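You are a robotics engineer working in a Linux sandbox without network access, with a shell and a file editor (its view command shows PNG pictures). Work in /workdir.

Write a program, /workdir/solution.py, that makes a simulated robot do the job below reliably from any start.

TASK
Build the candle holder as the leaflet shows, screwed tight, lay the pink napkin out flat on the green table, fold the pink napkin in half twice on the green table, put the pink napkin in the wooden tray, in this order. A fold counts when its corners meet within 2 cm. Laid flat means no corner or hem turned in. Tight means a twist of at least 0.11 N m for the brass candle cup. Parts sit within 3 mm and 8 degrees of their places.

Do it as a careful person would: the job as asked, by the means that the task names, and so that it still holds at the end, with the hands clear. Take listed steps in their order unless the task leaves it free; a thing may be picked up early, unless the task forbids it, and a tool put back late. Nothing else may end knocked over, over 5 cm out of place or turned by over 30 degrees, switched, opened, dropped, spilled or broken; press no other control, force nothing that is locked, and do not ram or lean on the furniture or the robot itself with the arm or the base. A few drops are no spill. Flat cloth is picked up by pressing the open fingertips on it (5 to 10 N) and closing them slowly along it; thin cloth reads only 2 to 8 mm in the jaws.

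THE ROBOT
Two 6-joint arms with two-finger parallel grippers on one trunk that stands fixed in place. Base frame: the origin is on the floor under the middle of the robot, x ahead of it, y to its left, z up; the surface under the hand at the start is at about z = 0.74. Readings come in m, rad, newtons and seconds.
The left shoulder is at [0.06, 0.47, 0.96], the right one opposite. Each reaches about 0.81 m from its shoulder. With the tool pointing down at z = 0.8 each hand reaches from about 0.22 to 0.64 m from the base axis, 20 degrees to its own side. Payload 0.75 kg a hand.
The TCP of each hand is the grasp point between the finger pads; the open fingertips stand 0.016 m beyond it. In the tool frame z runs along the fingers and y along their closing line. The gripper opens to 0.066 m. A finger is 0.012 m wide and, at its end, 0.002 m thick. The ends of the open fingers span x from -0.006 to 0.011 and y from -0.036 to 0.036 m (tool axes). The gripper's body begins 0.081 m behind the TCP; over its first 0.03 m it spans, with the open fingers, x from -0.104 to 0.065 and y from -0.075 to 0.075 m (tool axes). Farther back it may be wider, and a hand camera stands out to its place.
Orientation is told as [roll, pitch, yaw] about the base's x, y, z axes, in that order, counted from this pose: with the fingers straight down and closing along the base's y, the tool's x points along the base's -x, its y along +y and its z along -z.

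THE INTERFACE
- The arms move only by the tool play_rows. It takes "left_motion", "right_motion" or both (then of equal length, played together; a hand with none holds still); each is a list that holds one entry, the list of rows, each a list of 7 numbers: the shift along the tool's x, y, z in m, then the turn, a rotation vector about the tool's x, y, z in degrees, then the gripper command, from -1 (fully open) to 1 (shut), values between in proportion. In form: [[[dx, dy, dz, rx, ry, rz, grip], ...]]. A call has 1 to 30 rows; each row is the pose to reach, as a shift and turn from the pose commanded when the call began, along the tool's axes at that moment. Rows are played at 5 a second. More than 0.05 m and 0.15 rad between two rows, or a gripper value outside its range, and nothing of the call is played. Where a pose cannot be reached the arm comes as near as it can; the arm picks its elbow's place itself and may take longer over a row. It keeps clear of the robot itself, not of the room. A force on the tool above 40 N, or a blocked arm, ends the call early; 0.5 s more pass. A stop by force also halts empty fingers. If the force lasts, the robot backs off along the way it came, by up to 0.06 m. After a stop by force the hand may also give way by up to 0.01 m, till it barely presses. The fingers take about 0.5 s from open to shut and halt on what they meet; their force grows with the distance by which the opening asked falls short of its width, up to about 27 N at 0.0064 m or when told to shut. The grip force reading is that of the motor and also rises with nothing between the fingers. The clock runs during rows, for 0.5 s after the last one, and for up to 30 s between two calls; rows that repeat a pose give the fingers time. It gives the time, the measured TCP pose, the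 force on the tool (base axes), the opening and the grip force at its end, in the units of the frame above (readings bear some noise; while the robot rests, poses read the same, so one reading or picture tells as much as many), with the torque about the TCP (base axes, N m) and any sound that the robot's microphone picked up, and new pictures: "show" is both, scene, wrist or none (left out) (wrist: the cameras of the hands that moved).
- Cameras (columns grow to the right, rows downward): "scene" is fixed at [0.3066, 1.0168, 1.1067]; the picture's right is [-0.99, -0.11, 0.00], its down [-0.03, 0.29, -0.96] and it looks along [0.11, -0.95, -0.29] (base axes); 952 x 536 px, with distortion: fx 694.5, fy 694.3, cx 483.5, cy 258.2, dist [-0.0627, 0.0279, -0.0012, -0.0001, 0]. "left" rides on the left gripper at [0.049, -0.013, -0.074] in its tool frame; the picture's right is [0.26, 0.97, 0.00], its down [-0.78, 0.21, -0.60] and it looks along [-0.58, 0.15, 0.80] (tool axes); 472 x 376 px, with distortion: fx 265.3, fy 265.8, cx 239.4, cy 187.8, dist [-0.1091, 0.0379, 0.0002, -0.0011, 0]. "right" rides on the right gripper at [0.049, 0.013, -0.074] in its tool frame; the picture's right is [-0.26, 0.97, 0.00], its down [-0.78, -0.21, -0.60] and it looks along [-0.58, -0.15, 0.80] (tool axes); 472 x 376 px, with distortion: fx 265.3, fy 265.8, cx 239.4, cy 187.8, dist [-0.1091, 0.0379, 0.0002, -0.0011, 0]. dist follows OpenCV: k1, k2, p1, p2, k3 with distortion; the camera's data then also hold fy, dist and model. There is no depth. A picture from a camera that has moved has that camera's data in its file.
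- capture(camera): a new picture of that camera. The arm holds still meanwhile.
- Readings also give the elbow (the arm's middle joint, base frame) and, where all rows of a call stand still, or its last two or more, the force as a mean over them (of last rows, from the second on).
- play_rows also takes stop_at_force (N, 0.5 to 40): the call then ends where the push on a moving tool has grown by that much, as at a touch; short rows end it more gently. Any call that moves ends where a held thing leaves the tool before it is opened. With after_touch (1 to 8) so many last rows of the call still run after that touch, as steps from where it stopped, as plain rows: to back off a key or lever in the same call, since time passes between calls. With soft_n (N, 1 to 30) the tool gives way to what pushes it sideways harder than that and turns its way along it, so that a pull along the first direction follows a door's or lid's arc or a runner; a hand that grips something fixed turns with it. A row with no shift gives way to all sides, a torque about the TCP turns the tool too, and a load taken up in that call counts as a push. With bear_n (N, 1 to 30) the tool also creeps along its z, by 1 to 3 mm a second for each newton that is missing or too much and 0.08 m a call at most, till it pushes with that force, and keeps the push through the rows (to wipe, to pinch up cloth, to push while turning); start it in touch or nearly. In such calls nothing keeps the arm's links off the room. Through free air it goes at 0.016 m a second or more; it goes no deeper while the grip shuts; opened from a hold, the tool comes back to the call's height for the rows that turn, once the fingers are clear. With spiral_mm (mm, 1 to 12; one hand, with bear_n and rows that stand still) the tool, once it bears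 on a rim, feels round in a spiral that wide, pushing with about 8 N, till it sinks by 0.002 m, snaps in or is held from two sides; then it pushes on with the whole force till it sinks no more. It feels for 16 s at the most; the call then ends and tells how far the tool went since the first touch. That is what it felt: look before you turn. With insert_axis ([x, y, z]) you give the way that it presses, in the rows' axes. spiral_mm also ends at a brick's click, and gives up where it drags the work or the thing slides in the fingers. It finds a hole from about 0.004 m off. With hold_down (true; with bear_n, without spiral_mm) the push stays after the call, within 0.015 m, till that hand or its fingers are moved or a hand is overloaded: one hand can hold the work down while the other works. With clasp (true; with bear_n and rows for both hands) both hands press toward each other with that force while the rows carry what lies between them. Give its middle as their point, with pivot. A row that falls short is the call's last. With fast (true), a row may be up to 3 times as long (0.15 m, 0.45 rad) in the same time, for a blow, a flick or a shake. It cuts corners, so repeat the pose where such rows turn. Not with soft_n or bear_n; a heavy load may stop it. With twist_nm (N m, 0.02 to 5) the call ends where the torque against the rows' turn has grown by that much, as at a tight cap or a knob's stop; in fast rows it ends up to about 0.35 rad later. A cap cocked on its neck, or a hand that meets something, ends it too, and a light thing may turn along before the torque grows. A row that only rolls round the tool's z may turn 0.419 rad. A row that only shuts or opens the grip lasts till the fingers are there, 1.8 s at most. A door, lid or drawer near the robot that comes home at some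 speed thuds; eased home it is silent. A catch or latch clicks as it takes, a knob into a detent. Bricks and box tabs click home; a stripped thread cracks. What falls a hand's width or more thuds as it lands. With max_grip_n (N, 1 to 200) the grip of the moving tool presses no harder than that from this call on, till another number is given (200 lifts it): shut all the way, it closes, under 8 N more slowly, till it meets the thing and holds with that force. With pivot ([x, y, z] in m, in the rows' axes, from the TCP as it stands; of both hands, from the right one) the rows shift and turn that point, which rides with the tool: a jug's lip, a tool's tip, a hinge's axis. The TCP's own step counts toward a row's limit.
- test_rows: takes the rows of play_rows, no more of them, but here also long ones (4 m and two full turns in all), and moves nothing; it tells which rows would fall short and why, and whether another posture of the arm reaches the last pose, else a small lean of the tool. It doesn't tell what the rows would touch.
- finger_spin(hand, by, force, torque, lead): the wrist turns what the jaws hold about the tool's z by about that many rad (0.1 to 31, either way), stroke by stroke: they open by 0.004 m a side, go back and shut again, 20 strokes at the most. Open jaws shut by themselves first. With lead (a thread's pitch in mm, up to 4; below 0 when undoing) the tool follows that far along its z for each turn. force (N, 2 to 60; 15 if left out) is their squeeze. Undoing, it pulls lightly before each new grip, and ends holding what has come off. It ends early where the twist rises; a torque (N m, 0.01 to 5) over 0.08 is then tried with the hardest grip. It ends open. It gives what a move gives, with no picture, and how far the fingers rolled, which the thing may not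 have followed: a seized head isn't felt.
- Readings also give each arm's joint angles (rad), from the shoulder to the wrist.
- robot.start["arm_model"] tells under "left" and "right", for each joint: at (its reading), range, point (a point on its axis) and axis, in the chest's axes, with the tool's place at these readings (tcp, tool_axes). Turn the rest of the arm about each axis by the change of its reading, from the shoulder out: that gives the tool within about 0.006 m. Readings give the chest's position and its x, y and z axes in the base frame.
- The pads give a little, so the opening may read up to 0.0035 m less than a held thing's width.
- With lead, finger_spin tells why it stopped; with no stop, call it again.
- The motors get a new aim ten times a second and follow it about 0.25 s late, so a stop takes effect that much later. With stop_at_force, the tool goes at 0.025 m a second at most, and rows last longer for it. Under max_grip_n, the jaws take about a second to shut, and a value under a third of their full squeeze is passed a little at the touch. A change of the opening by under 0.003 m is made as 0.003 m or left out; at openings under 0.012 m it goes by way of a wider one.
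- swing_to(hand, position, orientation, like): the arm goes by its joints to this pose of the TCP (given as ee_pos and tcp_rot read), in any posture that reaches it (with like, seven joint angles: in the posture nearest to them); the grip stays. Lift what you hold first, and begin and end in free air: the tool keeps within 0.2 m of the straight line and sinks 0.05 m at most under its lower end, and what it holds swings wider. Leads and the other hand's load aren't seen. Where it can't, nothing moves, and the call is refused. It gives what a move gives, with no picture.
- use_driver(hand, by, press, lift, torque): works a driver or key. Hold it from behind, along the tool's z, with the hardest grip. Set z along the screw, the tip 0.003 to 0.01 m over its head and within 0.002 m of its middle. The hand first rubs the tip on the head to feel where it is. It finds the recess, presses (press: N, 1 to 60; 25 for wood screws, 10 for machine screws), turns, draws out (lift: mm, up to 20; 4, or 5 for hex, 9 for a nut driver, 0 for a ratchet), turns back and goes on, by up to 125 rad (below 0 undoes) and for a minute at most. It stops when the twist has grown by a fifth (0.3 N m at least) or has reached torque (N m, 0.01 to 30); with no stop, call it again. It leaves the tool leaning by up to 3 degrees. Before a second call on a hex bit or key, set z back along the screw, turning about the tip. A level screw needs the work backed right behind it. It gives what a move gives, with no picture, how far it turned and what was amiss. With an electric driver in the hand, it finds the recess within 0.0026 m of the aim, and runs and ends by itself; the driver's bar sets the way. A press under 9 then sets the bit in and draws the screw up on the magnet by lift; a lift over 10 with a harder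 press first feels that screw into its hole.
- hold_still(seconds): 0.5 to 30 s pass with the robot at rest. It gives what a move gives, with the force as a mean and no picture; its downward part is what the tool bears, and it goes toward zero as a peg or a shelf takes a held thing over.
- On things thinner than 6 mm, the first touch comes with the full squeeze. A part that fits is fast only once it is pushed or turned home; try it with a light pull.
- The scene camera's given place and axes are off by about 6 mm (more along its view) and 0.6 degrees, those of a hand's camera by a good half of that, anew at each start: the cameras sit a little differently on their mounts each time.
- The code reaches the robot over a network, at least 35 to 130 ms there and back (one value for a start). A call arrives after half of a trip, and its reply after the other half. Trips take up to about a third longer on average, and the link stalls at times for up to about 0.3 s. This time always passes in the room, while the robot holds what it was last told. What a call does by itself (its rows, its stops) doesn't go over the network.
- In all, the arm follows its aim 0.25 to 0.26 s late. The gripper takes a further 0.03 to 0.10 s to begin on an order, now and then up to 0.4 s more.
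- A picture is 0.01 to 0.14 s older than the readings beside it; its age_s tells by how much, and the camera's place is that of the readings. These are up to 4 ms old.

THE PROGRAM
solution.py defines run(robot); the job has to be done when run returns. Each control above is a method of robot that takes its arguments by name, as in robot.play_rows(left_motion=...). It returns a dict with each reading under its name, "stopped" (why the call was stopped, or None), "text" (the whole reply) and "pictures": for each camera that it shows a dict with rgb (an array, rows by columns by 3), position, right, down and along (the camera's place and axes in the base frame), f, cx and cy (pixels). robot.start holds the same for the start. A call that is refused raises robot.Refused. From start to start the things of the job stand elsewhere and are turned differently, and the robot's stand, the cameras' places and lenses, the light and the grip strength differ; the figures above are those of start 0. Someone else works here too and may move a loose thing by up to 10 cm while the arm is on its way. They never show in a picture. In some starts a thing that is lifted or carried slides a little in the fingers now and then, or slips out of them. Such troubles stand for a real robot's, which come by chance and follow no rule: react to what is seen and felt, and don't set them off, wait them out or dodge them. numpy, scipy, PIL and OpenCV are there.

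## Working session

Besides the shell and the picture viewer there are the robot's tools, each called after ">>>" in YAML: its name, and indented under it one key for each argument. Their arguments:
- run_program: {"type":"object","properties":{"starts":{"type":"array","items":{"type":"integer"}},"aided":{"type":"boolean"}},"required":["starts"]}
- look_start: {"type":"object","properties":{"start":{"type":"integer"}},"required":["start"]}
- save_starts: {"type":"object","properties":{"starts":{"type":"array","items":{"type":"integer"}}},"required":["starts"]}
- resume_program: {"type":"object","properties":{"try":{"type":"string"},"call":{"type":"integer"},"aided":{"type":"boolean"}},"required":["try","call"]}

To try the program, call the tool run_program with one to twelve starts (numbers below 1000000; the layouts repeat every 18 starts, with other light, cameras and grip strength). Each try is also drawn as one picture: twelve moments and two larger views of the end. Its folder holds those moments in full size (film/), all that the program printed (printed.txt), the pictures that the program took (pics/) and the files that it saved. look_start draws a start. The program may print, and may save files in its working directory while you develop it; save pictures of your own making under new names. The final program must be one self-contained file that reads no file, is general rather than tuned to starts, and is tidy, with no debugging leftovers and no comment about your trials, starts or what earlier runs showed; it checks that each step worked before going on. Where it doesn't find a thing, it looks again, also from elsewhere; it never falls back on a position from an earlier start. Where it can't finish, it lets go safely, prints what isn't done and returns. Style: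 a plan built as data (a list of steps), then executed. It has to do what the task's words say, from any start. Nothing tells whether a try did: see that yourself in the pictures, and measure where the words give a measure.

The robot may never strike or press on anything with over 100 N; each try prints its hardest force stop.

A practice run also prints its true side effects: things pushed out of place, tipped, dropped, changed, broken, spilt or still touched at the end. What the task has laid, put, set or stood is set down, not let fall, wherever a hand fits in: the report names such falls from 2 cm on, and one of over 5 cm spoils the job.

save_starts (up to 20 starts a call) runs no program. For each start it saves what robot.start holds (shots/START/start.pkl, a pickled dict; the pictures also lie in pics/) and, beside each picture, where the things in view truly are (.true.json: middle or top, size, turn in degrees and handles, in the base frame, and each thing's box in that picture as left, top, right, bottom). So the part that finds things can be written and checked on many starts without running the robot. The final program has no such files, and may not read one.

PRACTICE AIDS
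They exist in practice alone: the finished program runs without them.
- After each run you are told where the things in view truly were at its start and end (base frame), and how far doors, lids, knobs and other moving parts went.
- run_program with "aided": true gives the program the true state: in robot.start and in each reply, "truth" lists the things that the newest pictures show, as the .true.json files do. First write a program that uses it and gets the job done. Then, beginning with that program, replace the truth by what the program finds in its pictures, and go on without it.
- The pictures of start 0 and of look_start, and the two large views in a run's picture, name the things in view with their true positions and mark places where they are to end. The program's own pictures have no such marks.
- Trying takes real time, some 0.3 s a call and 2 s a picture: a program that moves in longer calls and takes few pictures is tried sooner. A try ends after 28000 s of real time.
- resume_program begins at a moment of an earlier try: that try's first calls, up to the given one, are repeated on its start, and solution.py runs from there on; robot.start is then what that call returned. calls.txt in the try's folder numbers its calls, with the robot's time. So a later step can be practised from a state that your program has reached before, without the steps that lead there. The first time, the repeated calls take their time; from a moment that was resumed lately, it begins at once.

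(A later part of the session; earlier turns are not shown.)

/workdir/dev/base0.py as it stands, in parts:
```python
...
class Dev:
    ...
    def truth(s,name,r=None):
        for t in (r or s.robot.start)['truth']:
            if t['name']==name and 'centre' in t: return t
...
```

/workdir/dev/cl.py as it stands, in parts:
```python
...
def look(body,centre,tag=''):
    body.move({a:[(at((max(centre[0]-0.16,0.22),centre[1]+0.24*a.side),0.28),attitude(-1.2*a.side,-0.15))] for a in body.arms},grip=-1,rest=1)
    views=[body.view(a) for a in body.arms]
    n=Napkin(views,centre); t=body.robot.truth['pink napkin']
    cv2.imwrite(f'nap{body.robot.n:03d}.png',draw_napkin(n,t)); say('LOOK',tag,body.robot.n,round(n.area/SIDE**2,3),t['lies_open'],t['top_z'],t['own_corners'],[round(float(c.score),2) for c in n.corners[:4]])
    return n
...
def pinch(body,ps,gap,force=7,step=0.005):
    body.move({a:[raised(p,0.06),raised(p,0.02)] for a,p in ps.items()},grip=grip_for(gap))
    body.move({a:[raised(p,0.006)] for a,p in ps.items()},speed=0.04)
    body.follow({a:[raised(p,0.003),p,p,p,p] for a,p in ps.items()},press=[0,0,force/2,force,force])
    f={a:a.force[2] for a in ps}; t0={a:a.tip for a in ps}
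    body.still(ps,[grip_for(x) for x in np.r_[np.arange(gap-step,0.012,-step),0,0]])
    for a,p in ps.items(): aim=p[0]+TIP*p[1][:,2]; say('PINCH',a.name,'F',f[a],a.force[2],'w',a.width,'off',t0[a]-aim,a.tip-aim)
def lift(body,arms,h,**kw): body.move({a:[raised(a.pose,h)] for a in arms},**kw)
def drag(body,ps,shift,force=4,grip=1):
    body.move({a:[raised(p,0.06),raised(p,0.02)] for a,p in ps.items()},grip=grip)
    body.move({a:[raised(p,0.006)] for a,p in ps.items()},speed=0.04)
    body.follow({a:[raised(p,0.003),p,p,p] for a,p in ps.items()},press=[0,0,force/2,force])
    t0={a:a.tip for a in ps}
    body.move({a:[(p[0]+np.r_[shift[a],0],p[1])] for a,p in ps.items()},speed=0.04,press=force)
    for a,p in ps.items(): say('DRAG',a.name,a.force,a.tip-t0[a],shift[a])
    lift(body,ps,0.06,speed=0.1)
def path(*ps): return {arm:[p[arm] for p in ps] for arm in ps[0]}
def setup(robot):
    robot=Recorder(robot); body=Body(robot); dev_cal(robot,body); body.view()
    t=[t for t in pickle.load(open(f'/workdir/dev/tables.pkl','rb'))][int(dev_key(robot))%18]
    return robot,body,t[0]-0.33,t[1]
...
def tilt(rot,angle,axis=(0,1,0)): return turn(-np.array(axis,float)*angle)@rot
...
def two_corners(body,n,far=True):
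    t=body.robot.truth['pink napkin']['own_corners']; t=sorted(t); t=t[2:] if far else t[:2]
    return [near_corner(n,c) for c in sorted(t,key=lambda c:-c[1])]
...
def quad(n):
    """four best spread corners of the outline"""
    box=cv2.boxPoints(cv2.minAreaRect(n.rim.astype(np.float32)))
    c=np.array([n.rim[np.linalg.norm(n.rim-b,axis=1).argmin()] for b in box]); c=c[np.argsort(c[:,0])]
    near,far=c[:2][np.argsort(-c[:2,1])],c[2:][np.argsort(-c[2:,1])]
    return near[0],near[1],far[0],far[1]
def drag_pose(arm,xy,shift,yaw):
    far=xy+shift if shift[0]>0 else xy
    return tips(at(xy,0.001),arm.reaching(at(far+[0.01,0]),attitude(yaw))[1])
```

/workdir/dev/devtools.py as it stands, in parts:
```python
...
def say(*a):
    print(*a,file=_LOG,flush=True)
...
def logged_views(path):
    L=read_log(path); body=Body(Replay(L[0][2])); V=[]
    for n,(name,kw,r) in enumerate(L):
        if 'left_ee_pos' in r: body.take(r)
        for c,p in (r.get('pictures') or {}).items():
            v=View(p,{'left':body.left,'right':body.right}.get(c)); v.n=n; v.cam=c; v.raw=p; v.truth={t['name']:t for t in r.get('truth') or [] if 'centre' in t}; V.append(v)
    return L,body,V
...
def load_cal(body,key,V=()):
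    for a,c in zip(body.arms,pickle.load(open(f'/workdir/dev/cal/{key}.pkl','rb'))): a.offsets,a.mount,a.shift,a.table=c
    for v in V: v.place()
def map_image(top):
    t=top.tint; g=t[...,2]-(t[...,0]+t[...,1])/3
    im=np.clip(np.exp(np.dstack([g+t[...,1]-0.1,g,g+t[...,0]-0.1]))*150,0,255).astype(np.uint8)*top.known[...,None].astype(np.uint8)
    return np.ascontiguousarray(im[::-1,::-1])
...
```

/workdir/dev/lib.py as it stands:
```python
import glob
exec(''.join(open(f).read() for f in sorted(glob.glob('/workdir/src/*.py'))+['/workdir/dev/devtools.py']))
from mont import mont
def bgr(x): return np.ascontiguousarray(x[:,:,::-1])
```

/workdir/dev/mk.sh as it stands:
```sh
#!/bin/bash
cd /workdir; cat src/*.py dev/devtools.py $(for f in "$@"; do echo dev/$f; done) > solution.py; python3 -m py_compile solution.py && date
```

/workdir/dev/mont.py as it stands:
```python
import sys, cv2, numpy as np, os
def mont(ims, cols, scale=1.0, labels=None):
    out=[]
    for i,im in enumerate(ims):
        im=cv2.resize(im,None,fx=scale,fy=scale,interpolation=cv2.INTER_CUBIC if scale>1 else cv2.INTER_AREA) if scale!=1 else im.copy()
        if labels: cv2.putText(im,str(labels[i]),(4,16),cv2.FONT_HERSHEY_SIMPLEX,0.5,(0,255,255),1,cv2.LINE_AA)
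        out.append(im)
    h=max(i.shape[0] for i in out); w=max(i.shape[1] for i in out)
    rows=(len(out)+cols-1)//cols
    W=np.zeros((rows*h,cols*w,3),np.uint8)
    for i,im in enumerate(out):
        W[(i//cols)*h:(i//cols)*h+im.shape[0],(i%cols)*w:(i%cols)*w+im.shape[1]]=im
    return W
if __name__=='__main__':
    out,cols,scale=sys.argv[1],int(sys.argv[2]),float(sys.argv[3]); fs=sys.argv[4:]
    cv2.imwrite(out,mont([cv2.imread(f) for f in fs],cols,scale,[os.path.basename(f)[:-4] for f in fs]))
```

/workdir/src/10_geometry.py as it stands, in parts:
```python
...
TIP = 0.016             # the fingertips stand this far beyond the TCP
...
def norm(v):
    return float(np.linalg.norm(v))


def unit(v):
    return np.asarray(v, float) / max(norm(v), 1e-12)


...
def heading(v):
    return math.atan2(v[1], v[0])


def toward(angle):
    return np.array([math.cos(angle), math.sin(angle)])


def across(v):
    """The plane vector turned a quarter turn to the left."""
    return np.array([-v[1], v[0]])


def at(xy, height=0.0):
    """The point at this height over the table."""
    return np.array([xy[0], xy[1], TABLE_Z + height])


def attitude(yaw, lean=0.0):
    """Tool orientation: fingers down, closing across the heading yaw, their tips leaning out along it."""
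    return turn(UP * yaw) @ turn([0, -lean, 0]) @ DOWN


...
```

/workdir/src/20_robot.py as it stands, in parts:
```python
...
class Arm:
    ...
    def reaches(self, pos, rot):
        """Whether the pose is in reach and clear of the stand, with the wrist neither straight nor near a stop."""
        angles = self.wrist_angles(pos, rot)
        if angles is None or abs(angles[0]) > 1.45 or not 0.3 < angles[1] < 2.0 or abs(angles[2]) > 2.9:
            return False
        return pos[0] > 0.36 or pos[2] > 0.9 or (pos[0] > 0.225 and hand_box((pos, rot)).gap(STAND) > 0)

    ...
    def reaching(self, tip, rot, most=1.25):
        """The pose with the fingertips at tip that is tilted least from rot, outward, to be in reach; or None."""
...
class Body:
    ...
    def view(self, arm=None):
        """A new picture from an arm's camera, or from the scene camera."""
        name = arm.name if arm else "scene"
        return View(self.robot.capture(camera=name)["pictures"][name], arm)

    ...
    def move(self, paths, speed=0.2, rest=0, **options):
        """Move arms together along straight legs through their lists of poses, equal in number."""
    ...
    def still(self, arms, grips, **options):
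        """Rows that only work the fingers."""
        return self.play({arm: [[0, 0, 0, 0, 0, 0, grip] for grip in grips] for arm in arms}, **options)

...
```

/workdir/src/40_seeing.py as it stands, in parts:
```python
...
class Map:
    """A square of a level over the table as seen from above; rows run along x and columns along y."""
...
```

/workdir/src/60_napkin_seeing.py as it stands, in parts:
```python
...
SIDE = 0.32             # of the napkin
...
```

View /workdir/v/a.png

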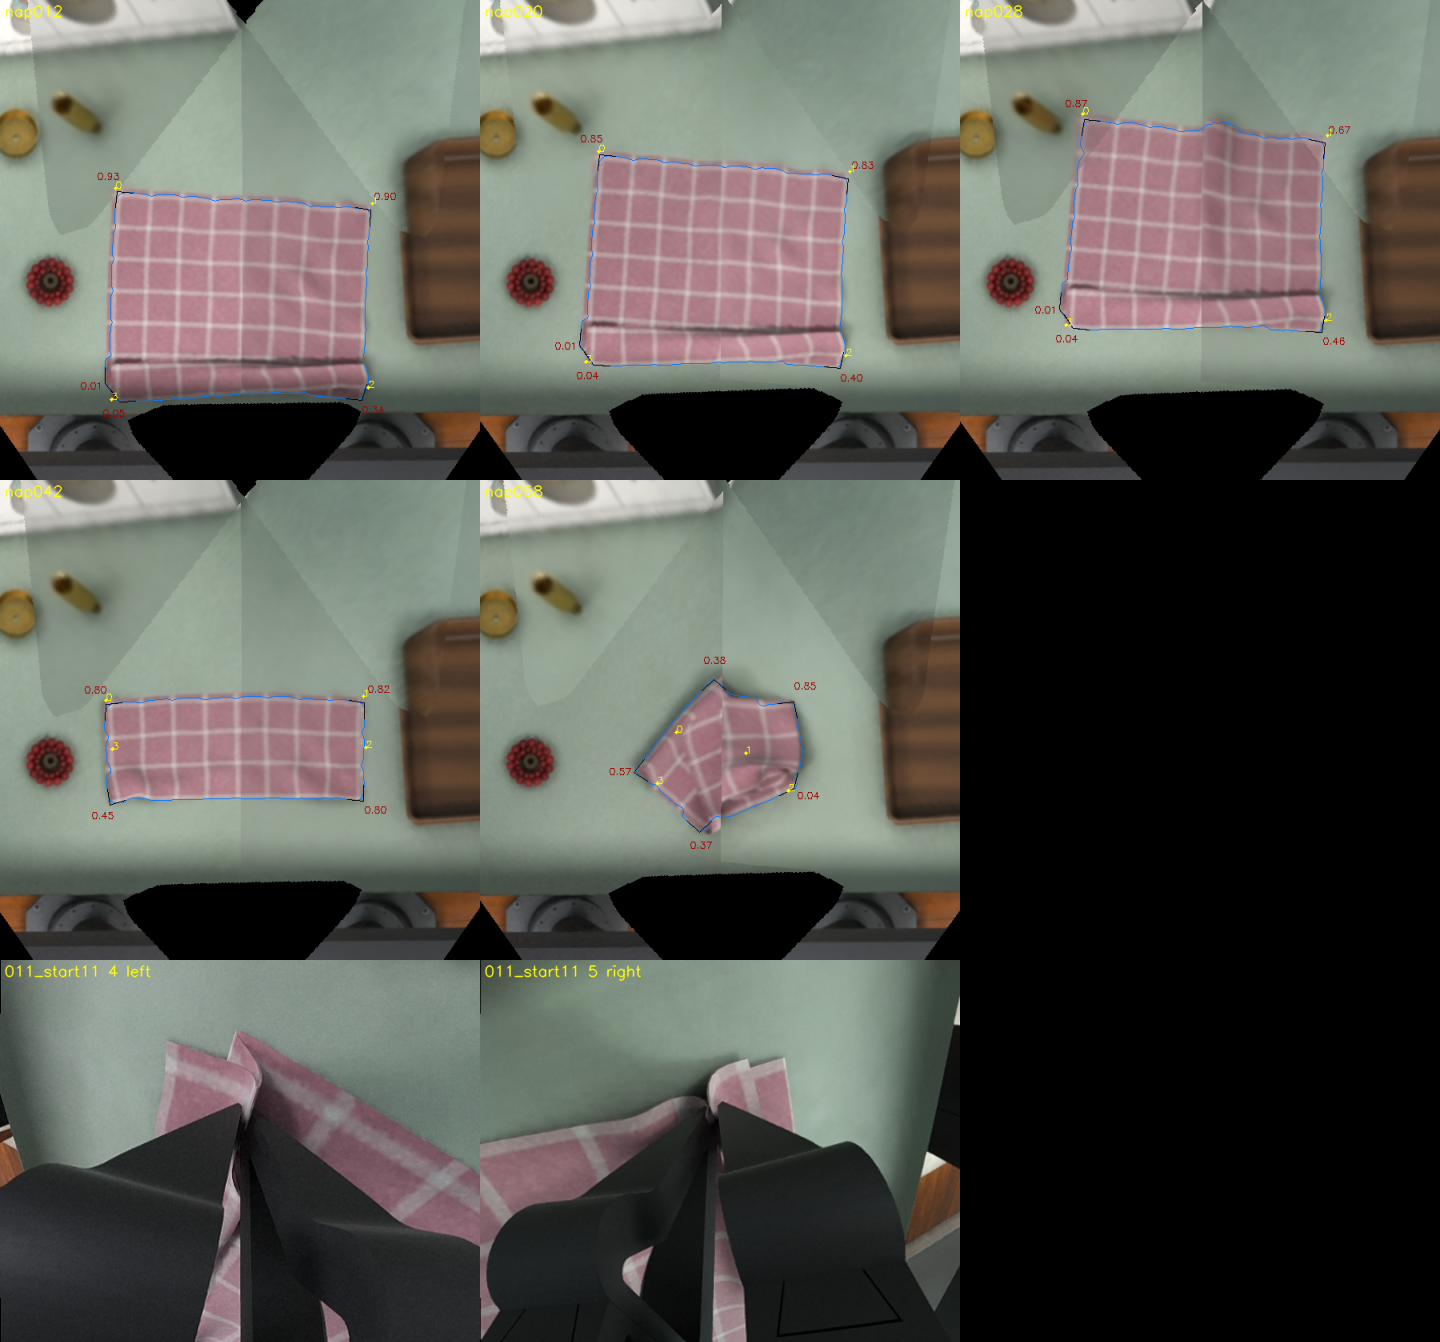

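```bash
cd /workdir && python3 - <<'E'
import sys; sys.path.insert(0,'/workdir/dev')
from lib import *
L,B,V=logged_views('/workdir/runs/011_start11'); load_cal(B,11,V); D={v.n:v for v in V}
ims=[]
def crop(n,x0,y0,w,h,s): return cv2.resize(bgr(D[n].rgb)[y0:y0+h,x0:x0+w],None,fx=s,fy=s,interpolation=cv2.INTER_CUBIC)
row1=np.hstack([crop(4,110,40,300,200,2),crop(5,60,60,300,200,2),crop(37,60,60,300,200,2)])
row2=np.hstack([crop(33,400,180,200,133,3),crop(35,400,130,200,133,3),crop(51,400,130,200,133,3)])
row2=cv2.resize(row2,(1800,400))
ms=[]
for n in (11,41,42):
    m=Map([D[n]],(0.385,-0.03),0.18,0.002,0.0006); ms.append(map_image(m))
cv2.imwrite('/workdir/v/a.png',np.vstack([row1,row2,np.hstack(ms)]))
E
```

```text
(no output)
```

View /workdir/v/a.png

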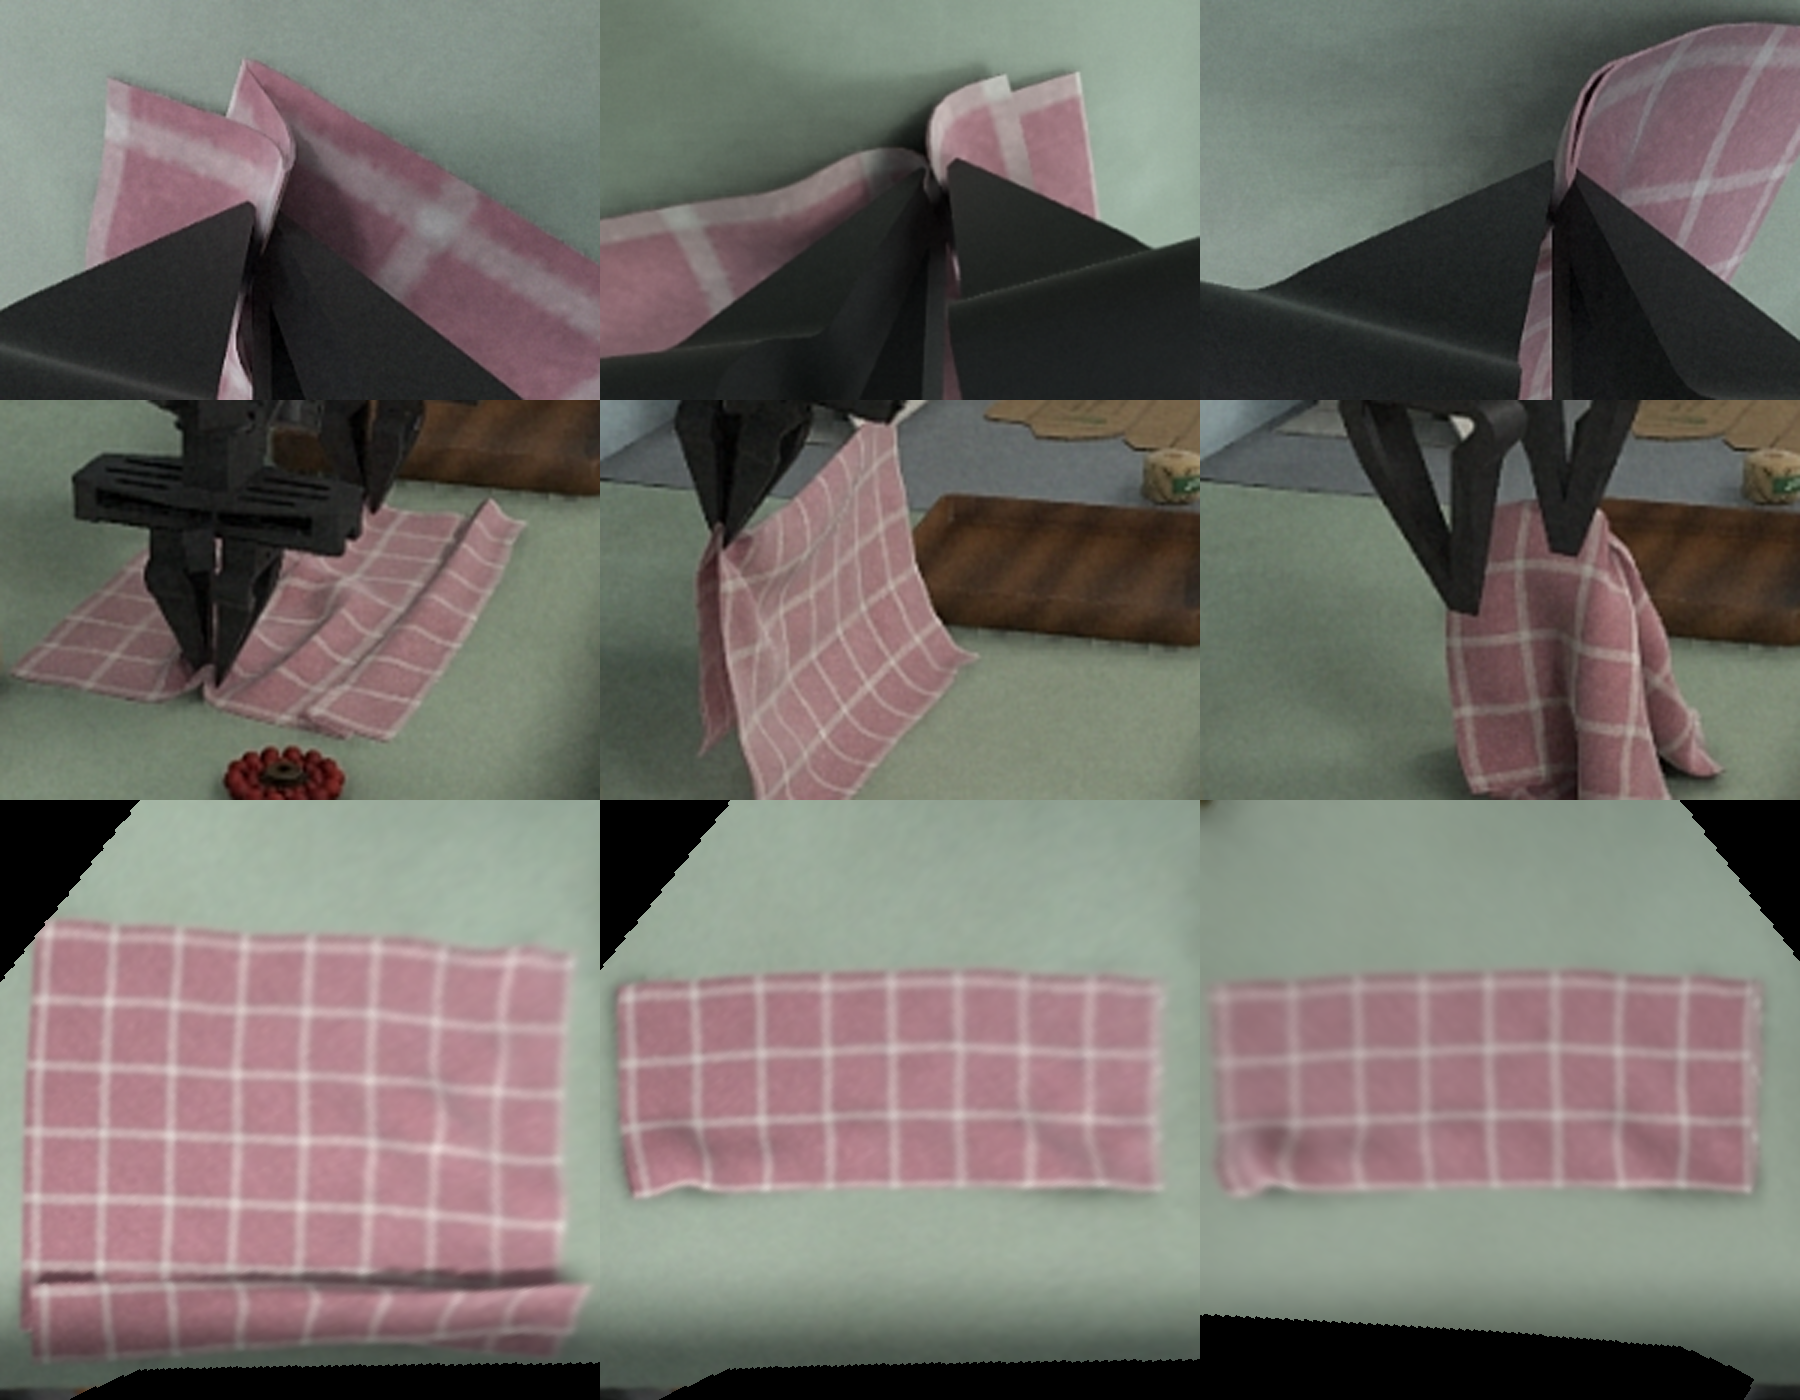

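```bash
cd /workdir && cat >> dev/cl.py <<'E'
def pair(body,centre,angle,sep,h,tl=0.0,inward=0.0,free=True):
    """angle: heading of the normal (0: hands side by side, left at +y); tl: tips tilted along the normal"""
    n=toward(angle); s=across(n); out={}
    for a in body.arms:
        rot=tilt(attitude(heading(-s*a.side),inward),tl,np.r_[s,0]); tip=at(np.array(centre)+s*a.side*sep/2,h)
        p=a.reaching(tip,rot) if free else (tip-TIP*rot[:,2],rot)
        if p is None or not a.reaches(*p): say('!!! pair',a.name,tip); p=(tip-TIP*rot[:,2],rot)
        out[a]=(p[0]-0.003*p[1][:,0],p[1])
    return out
def rect(n):
    (cx,cy),(w,h),ang=cv2.minAreaRect(n.rim.astype(np.float32)*1000); u=toward(math.radians(ang))
    if w<h: w,h,u=h,w,across(u)
    return np.array([cx,cy])/1000,u,w/1000,h/1000
def corners(body): body.view(); t=body.robot.truth['pink napkin']; return t['own_corners']
E
cat > dev/x5.py <<'E'
def run(robot):
    robot,body,front,y0=setup(robot); L,R=body.arms; y0-=0.035
    P=lambda *a,**k: pair(body,*a,**k)
    sep=0.28; xe=0.29
    body.move(path(P((0.45,y0),0,sep,0.31),P((xe+0.27,y0),0,sep,0.31)),speed=0.15,rest=2,grip=1)
    body.move(path(*[P((xe+0.27-0.27*s,y0),0,sep,0.29-0.265*s) for s in (0.1,0.25,0.5,0.75,1)]),speed=0.15)
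    body.still(body.arms,[0,-0.5]); lift(body,body.arms,0.08)
    centre=np.array([0.42,y0]); n=look(body,centre,'pass1')
    a,b=two_corners(body,n); s=unit(a.xy-b.xy); nn=-across(s); sep=norm(a.xy-b.xy)-0.032
    pinch(body,P((a.xy+b.xy)/2-nn*0.096,heading(nn),sep,0.001,free=False),0.045)
    lift(body,body.arms,0.05,speed=0.1,grip=1); x0=front+0.03
    body.move(path(P((0.36,y0),0,sep,0.24),P((x0+0.01,y0),0,sep,0.235)),speed=0.12,rest=3); say('W',L.width,R.width,corners(body))
    body.move(path(P((x0+0.03,y0),0,sep,0.21),P((x0+0.10,y0),0,sep,0.15),P((x0+0.19,y0),0,sep,0.10)),speed=0.12,rest=1); say('W',corners(body))
    body.move(path(P((x0+0.165,y0),0,sep,0.07),P((x0+0.11,y0),0,sep,0.02)),speed=0.1); say('W',corners(body))
    body.still(body.arms,[0.4,0]); lift(body,body.arms,0.08)
    n=look(body,centre,'pass2')
    for k in range(2):
        if n.area/SIDE**2>0.975: break
        nl,nr,fl,fr=quad(n); s=unit(nl-nr); way=-across(s); gl=nl+way*(SIDE+0.015)-fl; gr=nr+way*(SIDE+0.015)-fr
        gl=way*(gl@way); gr=way*(gr@way)
        drag(body,{L:drag_pose(L,fl-way*0.013-s*0.02,gl,-1.0),R:drag_pose(R,fr-way*0.013+s*0.02,gr,1.0)},{L:gl,R:gr},force=3)
        n=look(body,centre,'polish')
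    nl,nr,fl,fr=quad(n); s=unit(nl+fl-nr-fr); nn=-across(s); c=(nl+nr+fl+fr)/4; sep=norm(nl+fl-nr-fr)/2-0.032
    pinch(body,P(c,heading(nn),sep,0.001,free=False),0.045)
    phi=math.radians(60); nn=toward(phi); c1=np.array([0.43,y0]); e=c1-nn*0.07
    body.move(path(P(c,0,sep,0.18),*[P(c+(e+nn*0.15-c)*k,phi*k,sep,0.18) for k in (0.25,0.5,0.75,1)]),speed=0.12,grip=1,rest=3); say('W',L.width,R.width,corners(body))
    body.move(path(P(e+nn*0.12,phi,sep,0.14,0.2),P(e,phi,sep,0.015,0.5)),speed=0.12)
    body.still(body.arms,[0.4,0]); body.move({a:[(a.pos+np.r_[-nn*0.02,0.07],a.rot)] for a in body.arms},speed=0.1)
    n=look(body,centre,'fold1'); c,u,w,h=rect(n); u=u*np.sign(u[0]); say('W rect',c,u,w,h); sep=h-0.032
    pinch(body,P(c,heading(u),sep,0.001,inward=0.5,free=False),0.045); body.view(L); body.view(R)
    e=np.array([0.33,y0-0.04])
    body.move(path(P(c,heading(u),sep,0.18,inward=0.5),P(e+[0.15,0],0,sep,0.18,inward=0.5)),speed=0.12,grip=1,rest=3); say('W',L.width,R.width,corners(body))
    body.move(path(P(e+[0.12,0],0,sep,0.14,0.2,0.5),P(e,0,sep,0.015,0.4,0.5)),speed=0.12)
    body.still(body.arms,[0.4,0]); body.move({a:[(a.pos+np.r_[-0.015,0,0.07],a.rot)] for a in body.arms},speed=0.1)
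    n=look(body,centre,'fold2'); body.view()
E
dev/mk.sh cl.py x5.py; python3 dev/fake.py 008_start11 38,39 2>&1 | grep -E '!!!|PLAN|no |Error|Trace|line |PINCH|DRAG' | head -22 | cut -c1-200
```

```text
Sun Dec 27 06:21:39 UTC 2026
PINCH left F 4.1 4.1 w 0.002 off [-0.0036  0.0034 -0.0011] [-0.0036  0.0034 -0.0011]
PINCH right F 2.6 2.6 w 0.002 off [-0.0035 -0.003  -0.001 ] [-0.0035 -0.003  -0.001 ]
DRAG left [  8.8 -11.9   4.1] [ 0.0334  0.0012 -0.    ] [0.0333 0.0016]
DRAG right [7.9 8.6 2.6] [0.0493 0.0022 0.    ] [0.0495 0.0023]
DRAG left [  8.8 -11.9   4.1] [ 0.0346  0.0014 -0.    ] [0.0343 0.0016]
DRAG right [7.9 8.6 2.6] [0.0501 0.0024 0.    ] [0.05   0.0023]
PINCH left F 4.1 4.1 w 0.002 off [-0.0038  0.0038 -0.001 ] [-0.0038  0.0038 -0.001 ]
PINCH right F 2.6 2.6 w 0.002 off [-0.0037 -0.0034 -0.001 ] [-0.0037 -0.0034 -0.001 ]
!!! pair left [ 0.2775 -0.0278  0.755 ]
!!! limit left [ 1.3191  1.3788  0.1959 -0.4094  1.8563  0.6725]
!!! limit left [ 1.3191  1.3788  0.1959 -0.4094  1.8563  0.6725]
!!! limit left [ 1.3191  1.3788  0.1959 -0.4094  1.8563  0.6725]
!!! limit left [ 1.325   1.3563  0.1604 -0.41    1.9083  0.6582]
!!! pair left [ 0.2603 -0.0227  0.741 ]
!!! pair right [ 0.5409 -0.0264  0.741 ]
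!!! limit right [ 0.6373  1.2405  0.2573  0.2767  1.954  -2.2384]
!!! limit right [ 0.6384  1.2626  0.2545  0.2688  1.964  -2.3483]
!!! limit right [ 0.6467  1.2833  0.2515  0.259   1.9752 -2.4566]
!!! limit right [ 0.6468  1.3336  0.2562  0.2565  1.9235 -2.4791]
!!! limit right [ 0.6469  1.2367  0.4337  0.2457  1.8398 -2.5104]
!!! limit right [ 0.647   1.2572  0.4327  0.2455  1.8386 -2.5108]
!!! limit right [ 0.647   1.2591  0.4325  0.2453  1.837  -2.5112]
```

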